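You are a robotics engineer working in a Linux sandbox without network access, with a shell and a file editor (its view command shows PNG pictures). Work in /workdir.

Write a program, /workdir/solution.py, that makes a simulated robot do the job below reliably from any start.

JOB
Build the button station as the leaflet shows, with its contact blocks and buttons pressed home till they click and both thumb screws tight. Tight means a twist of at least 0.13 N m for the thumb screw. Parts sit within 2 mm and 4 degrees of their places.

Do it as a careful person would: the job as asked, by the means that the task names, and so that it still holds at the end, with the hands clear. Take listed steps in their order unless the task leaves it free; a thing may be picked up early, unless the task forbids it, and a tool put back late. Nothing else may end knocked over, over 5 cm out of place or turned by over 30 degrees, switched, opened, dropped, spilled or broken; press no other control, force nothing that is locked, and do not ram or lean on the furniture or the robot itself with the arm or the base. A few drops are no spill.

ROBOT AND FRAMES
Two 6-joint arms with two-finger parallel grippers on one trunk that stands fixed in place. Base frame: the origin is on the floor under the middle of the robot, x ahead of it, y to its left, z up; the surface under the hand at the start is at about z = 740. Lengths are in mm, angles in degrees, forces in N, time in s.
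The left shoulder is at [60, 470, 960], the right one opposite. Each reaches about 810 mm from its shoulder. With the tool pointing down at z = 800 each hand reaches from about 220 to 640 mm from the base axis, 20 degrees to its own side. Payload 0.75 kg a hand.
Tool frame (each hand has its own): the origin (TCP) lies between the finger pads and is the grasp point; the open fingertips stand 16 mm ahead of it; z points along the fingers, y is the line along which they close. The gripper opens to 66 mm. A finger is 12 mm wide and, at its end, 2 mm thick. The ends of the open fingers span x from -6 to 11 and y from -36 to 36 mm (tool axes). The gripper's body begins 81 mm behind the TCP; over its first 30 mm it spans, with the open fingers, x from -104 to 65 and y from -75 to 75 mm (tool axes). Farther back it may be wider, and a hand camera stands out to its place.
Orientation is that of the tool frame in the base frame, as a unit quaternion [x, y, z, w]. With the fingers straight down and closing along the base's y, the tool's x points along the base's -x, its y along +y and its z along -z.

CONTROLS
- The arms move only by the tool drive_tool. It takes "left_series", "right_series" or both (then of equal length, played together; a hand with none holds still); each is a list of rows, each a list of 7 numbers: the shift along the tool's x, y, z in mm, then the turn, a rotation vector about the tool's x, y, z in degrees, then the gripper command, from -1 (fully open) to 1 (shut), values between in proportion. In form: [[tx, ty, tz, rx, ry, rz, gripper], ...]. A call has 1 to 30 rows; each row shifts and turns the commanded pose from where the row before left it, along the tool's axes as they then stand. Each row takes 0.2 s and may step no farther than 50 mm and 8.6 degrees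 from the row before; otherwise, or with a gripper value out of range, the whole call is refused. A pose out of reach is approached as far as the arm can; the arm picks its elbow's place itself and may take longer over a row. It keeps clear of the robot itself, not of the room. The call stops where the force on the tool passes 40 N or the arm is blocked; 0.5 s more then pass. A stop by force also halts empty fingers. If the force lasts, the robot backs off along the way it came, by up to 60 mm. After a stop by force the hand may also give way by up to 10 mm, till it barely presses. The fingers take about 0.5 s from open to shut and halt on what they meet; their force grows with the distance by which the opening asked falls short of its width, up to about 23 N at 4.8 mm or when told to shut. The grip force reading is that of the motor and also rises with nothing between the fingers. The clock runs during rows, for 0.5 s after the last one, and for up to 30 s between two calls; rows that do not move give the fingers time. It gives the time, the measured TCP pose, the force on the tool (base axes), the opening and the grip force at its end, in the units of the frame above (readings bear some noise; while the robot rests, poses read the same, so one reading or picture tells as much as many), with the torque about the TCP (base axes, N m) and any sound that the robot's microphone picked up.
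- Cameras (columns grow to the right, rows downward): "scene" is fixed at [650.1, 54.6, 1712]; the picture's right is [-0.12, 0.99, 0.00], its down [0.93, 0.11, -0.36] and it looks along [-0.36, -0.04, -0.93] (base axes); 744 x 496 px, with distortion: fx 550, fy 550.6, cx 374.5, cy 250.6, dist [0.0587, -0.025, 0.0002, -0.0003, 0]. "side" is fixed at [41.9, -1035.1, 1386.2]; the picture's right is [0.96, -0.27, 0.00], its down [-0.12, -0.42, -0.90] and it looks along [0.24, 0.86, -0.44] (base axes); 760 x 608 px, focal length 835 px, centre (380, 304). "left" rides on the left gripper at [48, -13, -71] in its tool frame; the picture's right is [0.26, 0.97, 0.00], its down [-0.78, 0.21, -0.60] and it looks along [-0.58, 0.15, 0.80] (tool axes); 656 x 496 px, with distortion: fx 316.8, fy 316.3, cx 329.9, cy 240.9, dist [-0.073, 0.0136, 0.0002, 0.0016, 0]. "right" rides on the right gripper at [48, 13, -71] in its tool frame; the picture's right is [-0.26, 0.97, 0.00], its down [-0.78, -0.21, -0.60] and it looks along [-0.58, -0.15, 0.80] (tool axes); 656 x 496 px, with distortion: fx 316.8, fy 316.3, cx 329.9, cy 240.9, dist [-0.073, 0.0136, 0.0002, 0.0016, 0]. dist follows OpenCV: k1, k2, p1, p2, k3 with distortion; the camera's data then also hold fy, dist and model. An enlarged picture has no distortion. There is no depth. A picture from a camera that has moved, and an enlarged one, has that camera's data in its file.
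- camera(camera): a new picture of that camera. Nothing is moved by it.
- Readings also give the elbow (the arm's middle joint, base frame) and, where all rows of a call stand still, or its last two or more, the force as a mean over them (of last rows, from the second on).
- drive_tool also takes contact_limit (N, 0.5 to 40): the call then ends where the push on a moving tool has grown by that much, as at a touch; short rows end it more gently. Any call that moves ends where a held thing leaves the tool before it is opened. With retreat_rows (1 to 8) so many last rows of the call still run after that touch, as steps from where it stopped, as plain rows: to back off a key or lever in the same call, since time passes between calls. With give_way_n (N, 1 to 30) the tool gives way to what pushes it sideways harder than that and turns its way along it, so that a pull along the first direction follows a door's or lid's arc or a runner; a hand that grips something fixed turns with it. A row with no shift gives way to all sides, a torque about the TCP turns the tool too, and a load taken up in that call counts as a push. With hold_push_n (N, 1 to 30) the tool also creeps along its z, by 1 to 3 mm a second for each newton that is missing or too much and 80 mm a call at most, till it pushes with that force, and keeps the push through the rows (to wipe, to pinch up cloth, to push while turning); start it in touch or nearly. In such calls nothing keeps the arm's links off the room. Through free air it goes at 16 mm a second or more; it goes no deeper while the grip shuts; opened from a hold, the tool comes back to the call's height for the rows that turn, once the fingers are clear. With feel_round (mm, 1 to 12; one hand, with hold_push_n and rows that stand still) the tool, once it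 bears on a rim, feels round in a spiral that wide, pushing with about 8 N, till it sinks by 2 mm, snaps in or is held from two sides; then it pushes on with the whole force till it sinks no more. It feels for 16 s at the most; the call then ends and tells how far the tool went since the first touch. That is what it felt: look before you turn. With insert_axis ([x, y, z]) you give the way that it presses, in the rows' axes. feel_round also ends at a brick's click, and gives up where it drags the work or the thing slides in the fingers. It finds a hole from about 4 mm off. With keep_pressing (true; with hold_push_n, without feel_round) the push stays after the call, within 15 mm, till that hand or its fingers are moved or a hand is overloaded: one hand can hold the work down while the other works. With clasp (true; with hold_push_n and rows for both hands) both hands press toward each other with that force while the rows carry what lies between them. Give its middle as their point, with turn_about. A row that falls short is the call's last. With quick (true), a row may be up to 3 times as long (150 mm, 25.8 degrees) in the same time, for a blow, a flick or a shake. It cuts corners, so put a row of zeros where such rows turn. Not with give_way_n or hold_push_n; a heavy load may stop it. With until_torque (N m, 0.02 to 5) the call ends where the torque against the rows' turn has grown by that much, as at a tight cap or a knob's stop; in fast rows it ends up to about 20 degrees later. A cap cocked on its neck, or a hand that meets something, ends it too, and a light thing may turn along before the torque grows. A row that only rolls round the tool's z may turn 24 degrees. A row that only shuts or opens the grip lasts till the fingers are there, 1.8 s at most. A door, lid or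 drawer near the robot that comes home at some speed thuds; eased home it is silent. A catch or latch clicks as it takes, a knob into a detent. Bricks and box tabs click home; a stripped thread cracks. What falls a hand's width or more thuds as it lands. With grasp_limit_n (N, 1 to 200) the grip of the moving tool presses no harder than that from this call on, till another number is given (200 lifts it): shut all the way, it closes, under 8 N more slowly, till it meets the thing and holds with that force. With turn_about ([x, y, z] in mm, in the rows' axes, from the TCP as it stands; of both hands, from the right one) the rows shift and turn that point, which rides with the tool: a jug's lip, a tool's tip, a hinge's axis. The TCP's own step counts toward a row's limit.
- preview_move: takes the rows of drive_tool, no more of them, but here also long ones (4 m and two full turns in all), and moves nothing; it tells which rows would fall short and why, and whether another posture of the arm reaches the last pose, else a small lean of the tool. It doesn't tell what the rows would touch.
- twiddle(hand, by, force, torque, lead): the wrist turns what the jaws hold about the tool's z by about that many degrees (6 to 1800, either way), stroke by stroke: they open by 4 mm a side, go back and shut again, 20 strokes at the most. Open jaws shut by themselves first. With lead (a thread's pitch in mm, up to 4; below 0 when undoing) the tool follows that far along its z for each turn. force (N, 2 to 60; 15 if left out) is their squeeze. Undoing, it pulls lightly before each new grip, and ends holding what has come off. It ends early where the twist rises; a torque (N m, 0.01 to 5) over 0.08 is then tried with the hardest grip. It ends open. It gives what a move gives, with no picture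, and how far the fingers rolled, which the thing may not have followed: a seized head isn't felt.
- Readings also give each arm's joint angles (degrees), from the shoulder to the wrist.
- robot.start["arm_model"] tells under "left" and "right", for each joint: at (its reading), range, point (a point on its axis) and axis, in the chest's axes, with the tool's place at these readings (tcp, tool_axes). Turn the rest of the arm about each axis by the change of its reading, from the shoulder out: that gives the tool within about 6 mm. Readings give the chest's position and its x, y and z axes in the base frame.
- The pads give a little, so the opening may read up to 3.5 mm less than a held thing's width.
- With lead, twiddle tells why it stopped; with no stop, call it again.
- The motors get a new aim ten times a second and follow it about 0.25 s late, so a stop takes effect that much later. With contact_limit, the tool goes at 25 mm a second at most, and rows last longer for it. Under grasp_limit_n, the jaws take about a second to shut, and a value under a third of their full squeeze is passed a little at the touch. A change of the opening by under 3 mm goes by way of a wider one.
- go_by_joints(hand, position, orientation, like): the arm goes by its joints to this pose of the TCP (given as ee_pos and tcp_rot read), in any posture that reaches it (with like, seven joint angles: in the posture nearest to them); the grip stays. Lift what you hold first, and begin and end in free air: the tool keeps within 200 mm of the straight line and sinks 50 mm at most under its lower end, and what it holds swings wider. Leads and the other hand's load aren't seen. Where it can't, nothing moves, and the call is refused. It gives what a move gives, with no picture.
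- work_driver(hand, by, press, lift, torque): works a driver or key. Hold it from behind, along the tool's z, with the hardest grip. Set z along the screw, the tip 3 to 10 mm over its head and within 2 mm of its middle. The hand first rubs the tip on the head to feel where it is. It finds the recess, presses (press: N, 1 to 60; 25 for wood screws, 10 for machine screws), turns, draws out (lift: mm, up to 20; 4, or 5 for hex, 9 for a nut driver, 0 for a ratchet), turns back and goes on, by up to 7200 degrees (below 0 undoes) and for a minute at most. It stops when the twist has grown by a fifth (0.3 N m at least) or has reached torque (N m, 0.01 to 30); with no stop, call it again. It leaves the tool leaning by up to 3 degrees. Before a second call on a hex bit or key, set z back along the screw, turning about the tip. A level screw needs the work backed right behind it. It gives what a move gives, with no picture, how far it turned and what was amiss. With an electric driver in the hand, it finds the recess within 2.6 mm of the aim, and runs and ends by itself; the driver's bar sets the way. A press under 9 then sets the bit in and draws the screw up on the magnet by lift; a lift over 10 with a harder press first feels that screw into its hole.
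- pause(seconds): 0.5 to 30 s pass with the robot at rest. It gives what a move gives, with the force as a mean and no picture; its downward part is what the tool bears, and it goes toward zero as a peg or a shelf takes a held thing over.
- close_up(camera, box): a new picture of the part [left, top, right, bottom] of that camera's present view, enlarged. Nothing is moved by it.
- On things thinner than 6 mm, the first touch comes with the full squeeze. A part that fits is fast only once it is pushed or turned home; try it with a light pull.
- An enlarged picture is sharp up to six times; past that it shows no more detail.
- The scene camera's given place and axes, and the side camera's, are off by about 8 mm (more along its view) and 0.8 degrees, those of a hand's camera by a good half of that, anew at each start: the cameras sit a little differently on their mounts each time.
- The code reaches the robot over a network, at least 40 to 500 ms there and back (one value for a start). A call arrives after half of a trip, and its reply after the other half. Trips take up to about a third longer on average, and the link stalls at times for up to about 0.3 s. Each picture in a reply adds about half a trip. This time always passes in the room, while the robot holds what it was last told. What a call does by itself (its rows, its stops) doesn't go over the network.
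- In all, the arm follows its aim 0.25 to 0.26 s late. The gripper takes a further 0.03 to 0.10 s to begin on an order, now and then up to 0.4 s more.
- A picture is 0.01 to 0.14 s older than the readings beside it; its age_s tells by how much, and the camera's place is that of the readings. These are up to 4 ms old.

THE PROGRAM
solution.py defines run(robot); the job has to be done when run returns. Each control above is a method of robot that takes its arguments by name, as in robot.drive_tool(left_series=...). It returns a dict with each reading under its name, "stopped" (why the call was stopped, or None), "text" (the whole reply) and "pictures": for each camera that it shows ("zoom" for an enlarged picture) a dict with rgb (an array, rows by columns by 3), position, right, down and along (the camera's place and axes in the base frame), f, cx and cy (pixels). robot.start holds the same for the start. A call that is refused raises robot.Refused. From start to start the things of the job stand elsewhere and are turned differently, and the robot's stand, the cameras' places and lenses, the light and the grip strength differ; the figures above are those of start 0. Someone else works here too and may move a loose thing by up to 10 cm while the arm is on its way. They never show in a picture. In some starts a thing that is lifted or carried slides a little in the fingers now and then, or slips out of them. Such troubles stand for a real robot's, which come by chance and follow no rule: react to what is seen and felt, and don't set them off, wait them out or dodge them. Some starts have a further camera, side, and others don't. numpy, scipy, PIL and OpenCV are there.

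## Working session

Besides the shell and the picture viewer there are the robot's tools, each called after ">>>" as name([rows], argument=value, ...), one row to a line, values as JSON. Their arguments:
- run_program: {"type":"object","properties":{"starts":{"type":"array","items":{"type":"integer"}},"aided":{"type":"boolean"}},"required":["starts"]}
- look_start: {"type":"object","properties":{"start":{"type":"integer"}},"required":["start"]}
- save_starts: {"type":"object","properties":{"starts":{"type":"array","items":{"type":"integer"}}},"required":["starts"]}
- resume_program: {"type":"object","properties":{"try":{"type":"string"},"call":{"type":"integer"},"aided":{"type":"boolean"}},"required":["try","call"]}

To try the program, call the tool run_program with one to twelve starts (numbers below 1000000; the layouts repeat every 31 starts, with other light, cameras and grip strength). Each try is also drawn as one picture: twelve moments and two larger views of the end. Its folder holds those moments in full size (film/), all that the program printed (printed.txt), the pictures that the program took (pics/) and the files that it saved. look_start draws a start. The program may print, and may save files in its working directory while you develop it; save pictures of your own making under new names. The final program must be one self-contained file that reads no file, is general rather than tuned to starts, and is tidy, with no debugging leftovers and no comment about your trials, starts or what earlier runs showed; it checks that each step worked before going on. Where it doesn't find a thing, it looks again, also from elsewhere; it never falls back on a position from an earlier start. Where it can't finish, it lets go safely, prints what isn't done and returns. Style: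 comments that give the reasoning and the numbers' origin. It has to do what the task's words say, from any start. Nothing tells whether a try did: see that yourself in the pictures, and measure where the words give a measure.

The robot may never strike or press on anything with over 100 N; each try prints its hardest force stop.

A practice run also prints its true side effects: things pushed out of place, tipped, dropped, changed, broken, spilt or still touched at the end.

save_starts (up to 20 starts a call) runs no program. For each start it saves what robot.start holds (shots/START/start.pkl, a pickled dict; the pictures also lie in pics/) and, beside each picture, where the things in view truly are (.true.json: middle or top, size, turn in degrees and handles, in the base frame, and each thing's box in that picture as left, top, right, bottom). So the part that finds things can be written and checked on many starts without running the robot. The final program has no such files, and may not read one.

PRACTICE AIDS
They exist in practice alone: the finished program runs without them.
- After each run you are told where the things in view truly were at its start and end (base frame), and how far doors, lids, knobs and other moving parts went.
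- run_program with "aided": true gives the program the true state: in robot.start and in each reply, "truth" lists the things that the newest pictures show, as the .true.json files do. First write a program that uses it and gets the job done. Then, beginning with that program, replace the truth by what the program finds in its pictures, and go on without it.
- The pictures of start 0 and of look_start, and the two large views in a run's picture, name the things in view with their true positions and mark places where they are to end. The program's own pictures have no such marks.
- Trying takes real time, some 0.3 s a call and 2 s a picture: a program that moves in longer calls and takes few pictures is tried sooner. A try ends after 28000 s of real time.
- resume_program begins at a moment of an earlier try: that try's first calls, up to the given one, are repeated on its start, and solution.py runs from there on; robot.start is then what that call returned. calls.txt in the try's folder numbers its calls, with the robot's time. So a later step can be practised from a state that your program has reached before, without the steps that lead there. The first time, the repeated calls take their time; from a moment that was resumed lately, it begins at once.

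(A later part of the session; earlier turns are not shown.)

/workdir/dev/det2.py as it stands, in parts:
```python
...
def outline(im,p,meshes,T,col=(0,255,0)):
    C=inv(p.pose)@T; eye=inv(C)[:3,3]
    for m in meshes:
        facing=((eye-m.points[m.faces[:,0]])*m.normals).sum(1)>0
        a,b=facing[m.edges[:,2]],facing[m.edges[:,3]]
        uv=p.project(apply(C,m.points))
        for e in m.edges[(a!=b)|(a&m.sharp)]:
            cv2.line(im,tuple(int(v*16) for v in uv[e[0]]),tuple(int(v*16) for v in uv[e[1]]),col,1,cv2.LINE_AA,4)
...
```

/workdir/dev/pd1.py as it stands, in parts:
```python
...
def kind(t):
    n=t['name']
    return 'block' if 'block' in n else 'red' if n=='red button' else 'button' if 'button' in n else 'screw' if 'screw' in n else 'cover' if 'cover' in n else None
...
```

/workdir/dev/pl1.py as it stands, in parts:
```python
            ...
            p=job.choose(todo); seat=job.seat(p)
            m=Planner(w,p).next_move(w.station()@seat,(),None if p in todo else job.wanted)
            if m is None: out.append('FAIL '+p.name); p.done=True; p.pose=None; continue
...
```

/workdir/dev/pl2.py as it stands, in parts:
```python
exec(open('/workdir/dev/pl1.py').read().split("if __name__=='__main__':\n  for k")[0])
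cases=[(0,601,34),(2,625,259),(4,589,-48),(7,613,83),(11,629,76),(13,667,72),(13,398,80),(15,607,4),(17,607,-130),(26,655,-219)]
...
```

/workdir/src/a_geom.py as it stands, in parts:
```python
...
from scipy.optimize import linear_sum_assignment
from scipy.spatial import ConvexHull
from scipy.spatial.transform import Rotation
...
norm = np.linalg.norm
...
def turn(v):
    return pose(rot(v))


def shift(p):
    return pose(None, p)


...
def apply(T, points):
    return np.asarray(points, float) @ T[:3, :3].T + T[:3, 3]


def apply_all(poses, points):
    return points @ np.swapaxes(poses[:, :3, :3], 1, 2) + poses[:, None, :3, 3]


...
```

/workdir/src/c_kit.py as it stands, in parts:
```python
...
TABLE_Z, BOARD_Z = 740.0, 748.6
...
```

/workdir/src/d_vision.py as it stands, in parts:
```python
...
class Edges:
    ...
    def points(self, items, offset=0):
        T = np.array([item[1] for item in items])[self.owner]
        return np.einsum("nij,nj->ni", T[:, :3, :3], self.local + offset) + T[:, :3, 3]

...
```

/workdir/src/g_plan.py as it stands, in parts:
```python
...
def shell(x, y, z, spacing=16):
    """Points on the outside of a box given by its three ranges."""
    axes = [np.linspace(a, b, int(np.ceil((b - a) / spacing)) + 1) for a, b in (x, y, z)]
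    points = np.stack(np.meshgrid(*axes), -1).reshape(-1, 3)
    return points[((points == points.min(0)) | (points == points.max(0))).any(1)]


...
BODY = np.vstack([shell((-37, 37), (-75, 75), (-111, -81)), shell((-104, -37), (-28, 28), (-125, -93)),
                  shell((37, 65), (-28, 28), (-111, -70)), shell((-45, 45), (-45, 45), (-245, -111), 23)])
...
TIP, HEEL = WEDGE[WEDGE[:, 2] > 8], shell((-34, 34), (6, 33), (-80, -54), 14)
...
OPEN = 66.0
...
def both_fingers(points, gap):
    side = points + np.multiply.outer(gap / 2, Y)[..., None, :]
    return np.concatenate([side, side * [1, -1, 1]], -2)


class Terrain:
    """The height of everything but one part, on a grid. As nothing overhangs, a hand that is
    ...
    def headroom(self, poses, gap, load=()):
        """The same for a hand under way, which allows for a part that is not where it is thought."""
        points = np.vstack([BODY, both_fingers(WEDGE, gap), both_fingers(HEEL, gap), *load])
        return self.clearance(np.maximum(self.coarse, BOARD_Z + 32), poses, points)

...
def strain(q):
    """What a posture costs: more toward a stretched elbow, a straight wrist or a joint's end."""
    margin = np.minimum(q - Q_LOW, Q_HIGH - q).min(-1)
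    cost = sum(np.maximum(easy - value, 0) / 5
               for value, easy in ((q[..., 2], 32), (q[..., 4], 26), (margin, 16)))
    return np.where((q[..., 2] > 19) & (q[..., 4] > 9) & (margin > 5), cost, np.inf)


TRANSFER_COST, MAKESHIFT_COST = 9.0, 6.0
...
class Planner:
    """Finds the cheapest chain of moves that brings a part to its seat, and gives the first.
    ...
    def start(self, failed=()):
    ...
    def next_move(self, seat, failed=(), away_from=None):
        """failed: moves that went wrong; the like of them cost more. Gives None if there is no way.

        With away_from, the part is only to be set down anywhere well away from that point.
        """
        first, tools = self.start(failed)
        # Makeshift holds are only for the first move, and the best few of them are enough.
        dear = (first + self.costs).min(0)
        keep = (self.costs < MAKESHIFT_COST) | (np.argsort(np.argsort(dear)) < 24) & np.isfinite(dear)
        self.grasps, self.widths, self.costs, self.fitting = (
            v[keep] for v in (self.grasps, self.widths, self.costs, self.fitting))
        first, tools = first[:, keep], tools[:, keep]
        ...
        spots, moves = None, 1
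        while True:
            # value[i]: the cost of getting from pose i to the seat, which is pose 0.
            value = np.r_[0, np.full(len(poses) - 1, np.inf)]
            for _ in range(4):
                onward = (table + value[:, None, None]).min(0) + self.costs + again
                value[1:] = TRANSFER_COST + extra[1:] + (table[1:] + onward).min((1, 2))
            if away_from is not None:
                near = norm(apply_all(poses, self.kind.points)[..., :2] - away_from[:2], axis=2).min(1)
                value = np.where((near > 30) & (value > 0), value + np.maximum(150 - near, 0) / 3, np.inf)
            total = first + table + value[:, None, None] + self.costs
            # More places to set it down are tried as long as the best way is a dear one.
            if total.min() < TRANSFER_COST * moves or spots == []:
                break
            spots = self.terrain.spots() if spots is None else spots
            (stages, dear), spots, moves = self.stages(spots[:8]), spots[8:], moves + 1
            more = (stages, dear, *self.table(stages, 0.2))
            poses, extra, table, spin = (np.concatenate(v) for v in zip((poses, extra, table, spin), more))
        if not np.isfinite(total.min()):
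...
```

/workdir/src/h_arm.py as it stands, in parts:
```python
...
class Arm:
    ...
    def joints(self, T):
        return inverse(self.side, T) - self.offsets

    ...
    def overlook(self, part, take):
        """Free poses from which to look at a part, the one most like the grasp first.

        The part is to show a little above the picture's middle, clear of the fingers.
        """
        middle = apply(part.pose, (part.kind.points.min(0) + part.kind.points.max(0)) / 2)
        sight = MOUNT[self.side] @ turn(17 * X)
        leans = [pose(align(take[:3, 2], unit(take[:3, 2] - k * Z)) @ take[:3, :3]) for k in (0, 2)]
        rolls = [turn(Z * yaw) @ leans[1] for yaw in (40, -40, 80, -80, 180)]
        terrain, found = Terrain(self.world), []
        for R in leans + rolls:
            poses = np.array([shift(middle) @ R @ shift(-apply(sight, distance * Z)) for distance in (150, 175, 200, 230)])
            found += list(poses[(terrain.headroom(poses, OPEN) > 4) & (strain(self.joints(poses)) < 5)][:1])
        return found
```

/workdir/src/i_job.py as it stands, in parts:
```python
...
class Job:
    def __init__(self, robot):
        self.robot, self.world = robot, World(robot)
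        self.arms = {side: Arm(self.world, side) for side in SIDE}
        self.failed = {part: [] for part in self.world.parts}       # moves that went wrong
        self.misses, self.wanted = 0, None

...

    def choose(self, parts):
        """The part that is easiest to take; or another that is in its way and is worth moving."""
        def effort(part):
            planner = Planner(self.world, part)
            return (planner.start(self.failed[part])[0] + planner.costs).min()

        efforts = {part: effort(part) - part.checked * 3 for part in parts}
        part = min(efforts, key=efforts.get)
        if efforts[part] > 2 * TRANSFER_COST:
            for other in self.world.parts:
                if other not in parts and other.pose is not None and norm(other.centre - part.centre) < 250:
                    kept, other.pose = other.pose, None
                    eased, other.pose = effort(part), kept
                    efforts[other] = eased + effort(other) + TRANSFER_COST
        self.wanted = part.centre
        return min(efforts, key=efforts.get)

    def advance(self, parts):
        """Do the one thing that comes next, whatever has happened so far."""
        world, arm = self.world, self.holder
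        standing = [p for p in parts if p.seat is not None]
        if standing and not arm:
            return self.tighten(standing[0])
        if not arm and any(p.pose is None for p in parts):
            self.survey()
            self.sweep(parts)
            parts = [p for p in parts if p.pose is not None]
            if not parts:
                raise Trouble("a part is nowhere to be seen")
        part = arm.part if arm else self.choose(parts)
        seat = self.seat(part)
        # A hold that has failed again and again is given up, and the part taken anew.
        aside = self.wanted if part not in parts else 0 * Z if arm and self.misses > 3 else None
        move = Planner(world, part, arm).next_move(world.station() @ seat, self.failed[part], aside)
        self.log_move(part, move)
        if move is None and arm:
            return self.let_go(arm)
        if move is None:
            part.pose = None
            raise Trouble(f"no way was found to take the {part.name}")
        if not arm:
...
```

View /workdir/view/a.png

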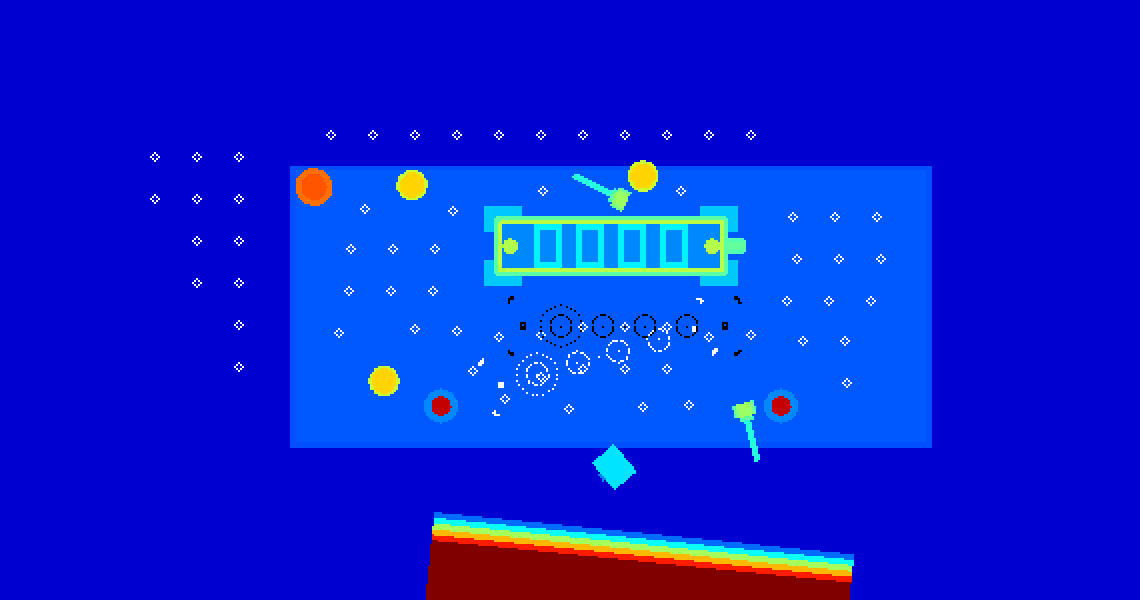

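```bash
cd /workdir; export OMP_NUM_THREADS=1; cat > dev/ed.py <<'EOF'
class E:
    def __init__(s,p): s.p='/workdir/'+p; s.s=open(s.p).read()
    def rep(s,a,b):
        assert s.s.count(a)==1,(s.s.count(a),a); s.s=s.s.replace(a,b); open(s.p,'w').write(s.s); return s
    def between(s,a,b,new):
        i=s.s.index(a); j=s.s.index(b,i) if b else len(s.s); s.s=s.s[:i]+new+s.s[j:]; open(s.p,'w').write(s.s); return s
EOF
python - <<'EOF'
exec(open('/workdir/dev/ed.py').read())
e=E('src/i_job.py')
e.between("    def choose(self, parts):","    def advance(",'''    def choose(self, parts):
        """The part that is easiest to take; or another that is in its way and is worth moving."""
        def effort(part):
            planner = Planner(self.world, part)
            costs, tools = planner.start(self.failed[part])
            costs = costs + planner.costs
            return costs.min(), tools.reshape(-1, 4, 4)[costs.argmin()]

        efforts = {part: effort(part)[0] - part.checked * 3 for part in parts}
        part = chosen = min(efforts, key=efforts.get)
        least = efforts[part]
        for other in self.world.parts if least > 2 * TRANSFER_COST else []:
            if other not in parts and other.pose is not None and norm(other.centre - part.centre) < 250:
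                kept, other.pose = other.pose, None
                (eased, tool), other.pose = effort(part), kept
                eased += effort(other)[0] + TRANSFER_COST - other.checked * 3
                if eased < least:
                    hand = apply(tool, np.vstack([BODY, both_fingers(np.vstack([TIP, HEEL]), OPEN)]))
                    chosen, least, self.keep_free = other, eased, hand[hand[:, 2] < BOARD_Z + 75]
        return chosen

''')
e.rep("aside = self.wanted if part not in parts else 0 * Z if arm and self.misses > 3 else None","aside = self.keep_free if part not in parts else [0 * Z] if arm and self.misses > 3 else None")
e.rep("self.misses, self.wanted = 0, None","self.misses, self.keep_free = 0, None")
e=E('src/g_plan.py')
e.rep('''With away_from, the part is only to be set down anywhere well away from that point.''','''With away_from, the part is only to be set down somewhere, clear of those points.''')
e.between("                near = norm(apply_all(poses, self.kind.points)","            total = first",'''                outline = apply_all(poses, shell(*zip(self.kind.points.min(0), self.kind.points.max(0))))
                near = KDTree(np.array(away_from)[:, :2]).query(outline[..., :2])[0].min(1)
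                value = np.where((near > 18) & (value > 0), value + np.maximum(40 - near, 0) / 4, np.inf)
''')
E('src/a_geom.py').rep("import ConvexHull","import ConvexHull, KDTree")
E('dev/pl1.py').rep("job.wanted","job.keep_free")
e=E('src/h_arm.py')
e.between("        terrain, found = Terrain(self.world), []",None,'''        rolls += [turn(Z * yaw) @ turn(Y * (180 + pitch)) for yaw in range(0, 360, 30) for pitch in (35, -35)]
        terrain, found = Terrain(self.world), []
        for R in leans + rolls:
            poses = np.array([shift(middle) @ R @ shift(-apply(sight, distance * Z))
                              for distance in (150, 175, 200, 230)])
            found += list(poses[(terrain.headroom(poses, OPEN) > 4) & (strain(self.joints(poses)) < 5)][:1])
        return found
''')
EOF
python dev/pl1.py 13 17 4 11
```

```text
13 l0 l2 L L l0 [cover]L L62 L l0 | l0 | l9 R r3 | r2 r6 l0 R l0 | 73
17 l4 l1 l0 L L l0 | l7 | r4 R r3 | r0 r1 r5 R R r1 | 39
4 L r0 L r0 l2 [cover]R R r2 | r0 | l3 r5 | r0 r0 r0 r0 | 29
11 L r0 l2 L r0 [cover]R L39 L r4 | r0 | L r3 l3 | r0 r0 r8 r0 | 57
```

```bash
cd /workdir; ls; wc -l src/*; cat dev/mk.sh; cat dev/full.py; cat dev/devkit.py; cat dev/recorder.py
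```

```text
__pycache__
dev
pics
runs
shots
solution.py
src
start0
view
   133 src/a_geom.py
   104 src/b_mesh.py
   134 src/c_kit.py
   230 src/d_vision.py
   169 src/e_world.py
   234 src/f_find.py
   303 src/g_plan.py
   262 src/h_arm.py
   551 src/i_job.py
  2120 total
#!/bin/bash
# usage: mk.sh extra-files...   (concatenates src and the given development files into solution.py)
cd /workdir; cat src/[a-z]_*.py "$@" > solution.py; python -m py_compile solution.py && wc -l solution.py

_run=run
def run(robot):
    _REC[0]=Recorder(robot); _run(_REC[0]); log('END cpu',round(_t.process_time()))

import pickle as _pickle, time as _t
np.set_printoptions(precision=2, suppress=True, linewidth=200)
_logf=open('log.txt','w')
_REC=[None]
def log(*a):
    print(f'[{_REC[0].n if _REC[0] else 0}]',*a,file=_logf,flush=True)
def dump(job,name):
    w=job.world
    _pickle.dump(dict(x=w.x,P=w.P,gains=w.gains,gaps=w.gaps,leaflet=w.leaflet,edge=w.table_edge,parts=[(p.pose,p.seat) for p in w.parts],flags=[(p.checked,p.done) for p in w.parts],n=job.robot.n,
        arms={s:dict(q=a.q,gap=a.gap,opening=a.opening,lean=a.lean,aim=a.aim,hold=a.hold,held_gap=a.held_gap,parked=a.parked,part=w.parts.index(a.part) if a.part else None) for s,a in job.arms.items()}),open(name,'wb'))
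def restore(job,name):
    d=_pickle.load(open(name,'rb')); w=job.world
    w.x,w.P,w.gains,w.gaps,w.leaflet,w.table_edge=d['x'],d['P'],d['gains'],d['gaps'],d['leaflet'],d['edge']
    for p,(a,b) in zip(w.parts,d['parts']): p.pose,p.seat=a,b
    for p,(a,b) in zip(w.parts,d.get('flags',[])): p.checked,p.done=a,b
    for s,v in d['arms'].items():
        a=job.arms[s]; a.__dict__.update(v); a.part=None if v['part'] is None else w.parts[v['part']]
_learn=World.learn
def _learn2(self,picture,search=False,fingers=False,held=None):
    t=_t.process_time(); before=picture.pose; ok=_learn(self,picture,search,fingers,held); f=self.last_fit
    log('learn',picture.camera,'fingers'*fingers,ok,f'sup {f.support:.2f} n {f.count} chi {f.x@f.x:.1f} moved',untwist(inv(before)@picture.pose).round(1),'board',self.x[:6].round(1),f'{_t.process_time()-t:.1f}s')
    return ok
World.learn=_learn2
def tiltof(T): return angle(T[:3,2],Z)
def tail(r):
    keys=('clock','left_','right_','left joints','right joints','chest')
    return ' / '.join(l for l in r['text'].split('\n') if not l.startswith(keys))
def state(arm,r):
    s=arm.side
    return f"tool {arm.tool[:3,3].round(1)} F {r.get(s+'_force')} gap {r[s+'_finger_gap']} gf {r[s+'_grip_force']} t {r['clock']} stop {r['stopped']} :: {tail(r)}"
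Job.log_aim=lambda self,off,r: log('aim',off.round(1),r.round(1),f'sup {self.last.support:.2f}')
Job.log_take=lambda self,off: log('take off',off.round(1))
def _log_enter(self,arm,seat):
    log('entered',arm.part.name,arm.heard,'e',(arm.q-inverse(arm.side,arm.aim)).round(1) if arm.aim is not None else None,'z',round((inv(self.world.station()@seat)@arm.tool@inv(arm.hold))[2,3],1))
Job.log_found=lambda self,part,found: log('found',part.name,[(f.colour,round(f.score),round(f.support,2),round(tiltof(f.pose))) for f in found[:3]],(found[0].centre-part.centre).round(1) if found else None)
Job.log_measure=lambda self,part,seat,f: log('measure',part.name,untwist(inv(self.world.station()@seat)@f.pose).round(1),f'sup {f.support:.2f}','z',round((inv(self.world.station())@f.pose)[2,3],1))
Job.log_stand=lambda self,T: log('stand',T[:3,3].round(1),round(tiltof(T),1),f'sup {self.last.support:.2f}')
Job.log_twist=lambda self,*a: log('twist',*np.round(a,2))
Job.log_move=lambda self,part,m: log('MOVE',part.name,'checked'*part.checked,'held'*(part.pose is None),*([m.side,'final' if m.final else 'stage',round(m.total,1),'w',round(m.width,1),'tilt',round(angle(m.take[:3,2],-Z)),round(angle((m.goal@m.grasp)[:3,2],-Z)),'at',m.take[:3,3].round(),'' if m.final else (m.goal[:2,3].round().tolist(),round(tiltof(m.goal)))] if m else [None]),f'cpu {_t.process_time():.0f}')
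Job.log_trouble=lambda self,t: log('TROUBLE',t)
_survey=Job.survey
def _survey2(self,scene=None):
    _survey(self,scene); log('SURVEY',[(p.name.replace(' contact','').replace(' thumb',''),None if p.pose is None else (p.centre.round().astype(int).tolist(),round(tiltof(p.pose)))) for p in self.world.parts if p.seat is None])
    if scene is not None: dump(self,'world.pkl')
Job.survey=_survey2
Job.log_enter=_log_enter
import os as _os
_JOB=[None]; _init=Job.__init__
def _init2(self,robot): _init(self,robot); _JOB[0]=self
Job.__init__=_init2
_shoot=World.shoot
def _shoot2(self,camera,box=None):
    if _REC[0] and _JOB[0]: _os.makedirs('snap',exist_ok=True); dump(_JOB[0],f'snap/{_REC[0].n+1}.pkl')
    return _shoot(self,camera,box)
World.shoot=_shoot2

import json as _json, time as _time
class Recorder:
    """Development only: logs every call."""
    def __init__(self, robot):
        self._r=robot; self.start=robot.start; self.Refused=robot.Refused; self.n=0; self.tag=''
        self._f=open('calls.jsonl','w'); self._log('start',{},robot.start)
    def _log(self,name,k,r):
        d={a:b for a,b in r.items() if a not in('pictures','arm_model')}
        if 'truth' in d and name!='start' and not r.get('pictures'): d.pop('truth')
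        self._f.write(_json.dumps(dict(n=self.n,call=name,tag=self.tag,args=k,r=d,pics=list(r.get('pictures',{}))),default=lambda o:np.asarray(o).tolist())+'\n'); self._f.flush()
    def __getattr__(self,name):
        def call(**k):
            self.n+=1
            try: r=getattr(self._r,name)(**k)
            except self.Refused as e:
                self._log(name,k,{'refused':str(e)}); raise
            self._log(name,k,r); return r
        return call
```

```bash
cd /workdir; cat src/h_arm.py
```

```text
# ----------------------------------------------------------------------------------------------
# Moving an arm. All poses here are true ones; the readings' offsets are taken off on the way out.
# ----------------------------------------------------------------------------------------------

class Trouble(Exception):
    """A step did not go as it should."""


class Arm:
    """Each soft joint rests SAG below its aim and trails it by DRAG, in the way it last moved
    (its lean). Rows are steps from the robot's last command, so that is tracked as `aim`."""

    SAG = np.array([0, 1.2, 0.45, 0, 0, 0])
    DRAG = np.array([0.12, 0.62, 0.38, 0.15, 0.15, 0.13])
    # N mm for each degree that a joint is held back from its aim, measured against a fixed stop.
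    STIFFNESS = np.array([750, 4600, 4000, 180, 650, 180.0])
    ROLL_FRICTION = 0.7     # degrees by which the last joint may trail with nothing to turn

    def __init__(self, world, side):
        self.world, self.side, self.robot = world, side, world.robot
        self.opening, self.lean, self.aim, self.heard = OPEN, np.zeros(6), None, ""
        # What it carries, the tool's pose in that part's frame, and the opening as it was taken.
        self.part, self.hold, self.held_gap = None, None, 0.0
        self.parked = False
        self.note(self.robot.start)

    def note(self, reply):
        self.q = np.delete(reply[f"{self.side}_joint angles"], 2)
        self.gap = self.world.gaps[self.side] = reply[f"{self.side}_finger_gap"]
        return reply

    @property
    def offsets(self):
        return self.world.x[World.JOINTS[self.side]]

    @property
    def tool(self):
        return forward(self.side, self.q + self.offsets)

    def joints(self, T):
        return inverse(self.side, T) - self.offsets

    def aimed(self):
        """The joints' aims. After a stop they can only be guessed from where the joints rest."""
        if self.aim is None:
            self.aim = forward(self.side, self.q - self.SAG + self.DRAG * self.lean)
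        return inverse(self.side, self.aim)

    def within_reach(self, T):
        """Raised, a stretched arm may fall short; it then draws in a little."""
        for _ in range(100):
            if inverse(self.side, T)[2] > 15:
                break
            T = shift(3 * unit((shoulder(self.side) - apply(T, -HAND_LENGTH * Z)) * [1, 1, 0])) @ T
        return T

    def jump(self, q):
        """Go by joints, through free air. That also sets the command to a known pose."""
        lean, aim = np.where(np.abs(q - self.q) > 2, np.sign(q - self.q), 0), forward(self.side, q - self.SAG)
        try:
            reply = self.note(self.robot.go_by_joints(
                hand=self.side, position=aim[:3, 3].tolist(), like=np.insert(q, 2, 0).tolist(),
                orientation=Rotation.from_matrix(aim[:3, :3]).as_quat().tolist()))
        except self.robot.Refused:
            return False
        self.lean, self.aim = lean, None if reply["stopped"] else aim
        return not reply["stopped"]

    def send(self, rows):
        """Drive the tool; gives the reason if the robot stopped short."""
        grip = 1 - 2 * self.opening / OPEN
        rows = [[*map(float, row), grip] for row in rows]
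        self.parked = False
        try:
            reply = self.note(self.robot.drive_tool(**{f"{self.side}_series": rows}))
        except self.robot.Refused as refusal:
            self.aim = None
            raise Trouble(f"a move of the {self.side} arm was refused: {refusal}") from None
        self.heard += "".join(line for line in reply["text"].splitlines() if line.startswith("heard"))
        if reply["stopped"]:
            self.aim = None
        if self.part and self.gap < min(self.held_gap / 2, 3):
            lost, self.part = self.part, None
            raise Trouble(f"the {lost.name} has left the jaws")
        return reply["stopped"]

    def steer(self, aims, step):
        """Move the joints' aims through these angles, straight from each to the next, step mm a row."""
        if not np.isfinite(aims).all():
            raise Trouble(f"the {self.side} arm cannot reach where it has to go")
        rows = []
        for aim in aims:
            goal = forward(self.side, aim)
            whole = untwist(inv(self.aim) @ goal)
            n = int(max(norm(whole[:3]) / step, norm(whole[3:]) / min(8.2, step / 2))) + 1
            stations = [self.aim @ twist(whole * k / n) for k in range(n + 1)]
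            rows += [untwist(inv(a) @ b) for a, b in zip(stations, stations[1:])]
            self.aim = goal
        self.heard = ""
        for k in range(0, len(rows), 30):
            stopped = self.send(rows[k:k + 30])
            if stopped:
                return stopped

    def follow(self, path, step=42, pushes=None):
        """Go through these joint readings; gives the reason if the robot stopped short.

        pushes: by how much more the joints are to aim at each of them, to bear on something.
        """
        aim, last, aims = self.aimed(), self.q, []
        for q, push in zip(path, np.zeros_like(path) if pushes is None else pushes):
            lean = np.where(np.abs(q - last) > 0.02, np.sign(q - last), self.lean)
            slack = self.DRAG * (lean - self.lean)
            # The slack of joints that turn back is taken up first, so that all start together.
            if np.abs(slack[1:3]).max() > 0.3 and pushes is None:
                aims.append(aim + slack)
            aim, self.lean, last = aim + slack + q - last, lean, q
            aims.append(aim + push)
        return self.steer(aims, step)

    def rise(self, height):
        """Move straight up."""
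        path = [self.within_reach(shift(z * Z) @ self.tool) for z in np.linspace(0, height, 4)[1:]]
        return self.follow(self.joints(np.array(path)), 16)

    def roll(self, by):
        """Turn the last joint alone; gives the twist (N m) that it then has beyond its friction."""
        self.aimed()
        n = int(abs(by) / 24) + 1
        self.aim = self.aim @ turn(by * Z)
        if self.send([[0, 0, 0, 0, 0, by / n]] * n):
            raise Trouble(f"the {self.side} hand was stopped as it turned")
        self.lean[5] = np.sign(by) * SIDE[self.side]
        return (self.lean[5] * (self.aimed() - self.q)[5] - self.ROLL_FRICTION) * self.STIFFNESS[5] / 1000

    def rates(self, q, point):
        """How a point of the tool moves and turns for a degree of each joint."""
        here, *near = (forward(self.side, q + self.offsets + d) @ shift(point)
                       for d in np.vstack([0 * q, 0.01 * np.eye(6)]))
        return np.column_stack([np.r_[T[:3, 3] - here[:3, 3], rotvec(T @ inv(here))] for T in near]) * 100

    def toward(self, goal, point, q):
        """The readings, near q, that put a point of the tool where it is with the tool at goal.

        Waist and elbow stick and slip by several millimetres, so they stay as they are wherever
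        the wrist can make up for it by leaning a degree or so.
        """
        wanted = self.joints(goal)
        if np.isfinite(wanted).all():
            J = self.rates(wanted, point) * np.array([[10], [10], [10], [1], [1], [1.5]])
            for moving in ([1, 3, 4, 5], [0, 1, 3, 4, 5]):
                off = q - wanted
                off[moving] -= np.linalg.lstsq(J[:, moving], J @ off, rcond=None)[0]
                if norm(J @ off) < 1.7:
                    return wanted + off
        return wanted

    def creep(self, goal, point=PADS):
        """A short, exact move."""
        return self.follow([self.toward(goal, point, self.q)], 8)

    def run_up(self, q, point):
        """A resting joint stays put till its aim is 0.6 degrees off, and then leaps. After a longer
        way it stops where it should, so it first backs off, to the side that lifts the point."""
        shoulder_too = 0 != q[1] - self.q[1] < 0.8
        back = 1.3 * np.sign(self.rates(q, point)[2] + 0.3) * [0, shoulder_too, 0, 1, 1, 1]
        return self.follow([q + back, q], 8)

    def bear(self, steps, point):
        """Go through (tool pose, force) pairs, from free air. The arm is a spring, so the force is
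        had by aiming beyond the pose; a hand that meets nothing goes that much too far."""
        path, pushes = [self.q], []
        for T, force in steps:
            path.append(self.toward(T, point, path[-1]))
            pushes.append(self.rates(path[-1], point)[:3].T @ force * np.degrees(1) / self.STIFFNESS)
        return self.follow(path[1:], 8, pushes)

    def relax(self):
        """Aim each joint where it is, so that nothing springs when the jaws open."""
        self.lean = np.zeros(6)
        if self.aim is not None:
            self.steer([self.q - self.SAG], 20)

    def travel(self, goal):
        """Go to a pose by the joints' shortest way, raised over whatever lies between."""
        terrain, start, end = Terrain(self.world, self.part), self.q + self.offsets, inverse(self.side, goal)
        if not np.isfinite(end).all():
            raise Trouble(f"the {self.side} arm cannot reach where it has to go")
        fine = np.linspace(start, end, 60)
        poses = np.array([forward(self.side, q) for q in fine])
        load = [apply(inv(self.hold), self.part.kind.points)] if self.part else []
        need = np.maximum(16 - terrain.headroom(poses, max(self.gap, self.opening), load), 0)
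        lift = np.minimum(np.maximum.accumulate(need), np.maximum.accumulate(need[::-1])[::-1])
        # As few stations as rows are needed, each as high as its neighbourhood asks.
        rows = sum(max(norm(d[:3]) / 40, norm(d[3:]) / 7.6) for d in map(untwist, inv(poses[:-1]) @ poses[1:]))
        n = int(rows) + 1
        lift = maximum_filter1d(lift, 2 * (30 // n) + 1, mode="nearest")
        path = []
        for s in np.linspace(0, 1, n + 1):
            T = forward(self.side, start + s * (end - start))
            T[2, 3] += np.interp(s, np.linspace(0, 1, 60), lift)
            path.append(self.within_reach(T))
        path = path[int(lift[0] == 0):] + [goal] * int(lift[-1] > 0)
        stopped = self.follow(self.joints(np.array(path)))
        if stopped:
            raise Trouble(f"the {self.side} arm was stopped on its way: {stopped}")

    def grip(self, opening):
        self.opening = min(opening, OPEN)
        self.send([np.zeros(6)])

    def park(self):
        """High up beside the table's near corner, where it hides nothing from the scene camera."""
        if not self.parked:
            s = SIDE[self.side]
            goal = pose(rot(-20 * s * Z) @ rot(180 * Y), [260, -560 * s, 1080])
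            if self.tool[2, 3] < 990 or not self.jump(self.joints(goal)):
                self.travel(goal)
            self.parked = True

    def look(self):
        """A picture from this hand, which also tells better than the readings where the hand is."""
        world = self.world
        picture = world.shoot(self.side)
        self.q = picture.q
        held = self.part and (self.part.meshes, inv(self.hold @ world.mount(self.side)))
        picture.placed = world.learn(picture, held=held)
        if not picture.placed:
            # Either the board hardly shows, or it has been pushed.
            doubt = world.P.copy()
            world.loosen(World.BOARD, [4, 4, 0.7])
            picture.placed = world.learn(picture, search=True, held=held)
            world.P = world.P if picture.placed else doubt
        picture.tool = picture.pose @ inv(world.mount(self.side))
        return picture

    def viewpoints(self, point, distance):
        """Free poses from which this hand's camera has a point in the middle of its picture."""
        poses = np.array([turn(Z * yaw) @ turn(Y * (180 + pitch))
                          for yaw in range(0, 360, 20) for pitch in (-25, 0, 25)])
        poses[:, :3, 3] = point - (poses @ MOUNT[self.side] @ shift(distance * Z))[:, :3, 3]
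        free = Terrain(self.world, self.part).headroom(poses, OPEN) > 25
        return poses[free & (strain(self.joints(poses)) < 2)]

    def overlook(self, part, take):
        """Free poses from which to look at a part, the one most like the grasp first.

        The part is to show a little above the picture's middle, clear of the fingers.
        """
        middle = apply(part.pose, (part.kind.points.min(0) + part.kind.points.max(0)) / 2)
        sight = MOUNT[self.side] @ turn(17 * X)
        leans = [pose(align(take[:3, 2], unit(take[:3, 2] - k * Z)) @ take[:3, :3]) for k in (0, 2)]
        rolls = [turn(Z * yaw) @ leans[1] for yaw in (40, -40, 80, -80, 180)]
        rolls += [turn(Z * yaw) @ turn(Y * (180 + pitch)) for yaw in range(0, 360, 30) for pitch in (35, -35)]
        terrain, found = Terrain(self.world), []
        for R in leans + rolls:
            poses = np.array([shift(middle) @ R @ shift(-apply(sight, distance * Z))
                              for distance in (150, 175, 200, 230)])
            found += list(poses[(terrain.headroom(poses, OPEN) > 4) & (strain(self.joints(poses)) < 5)][:1])
        return found
```

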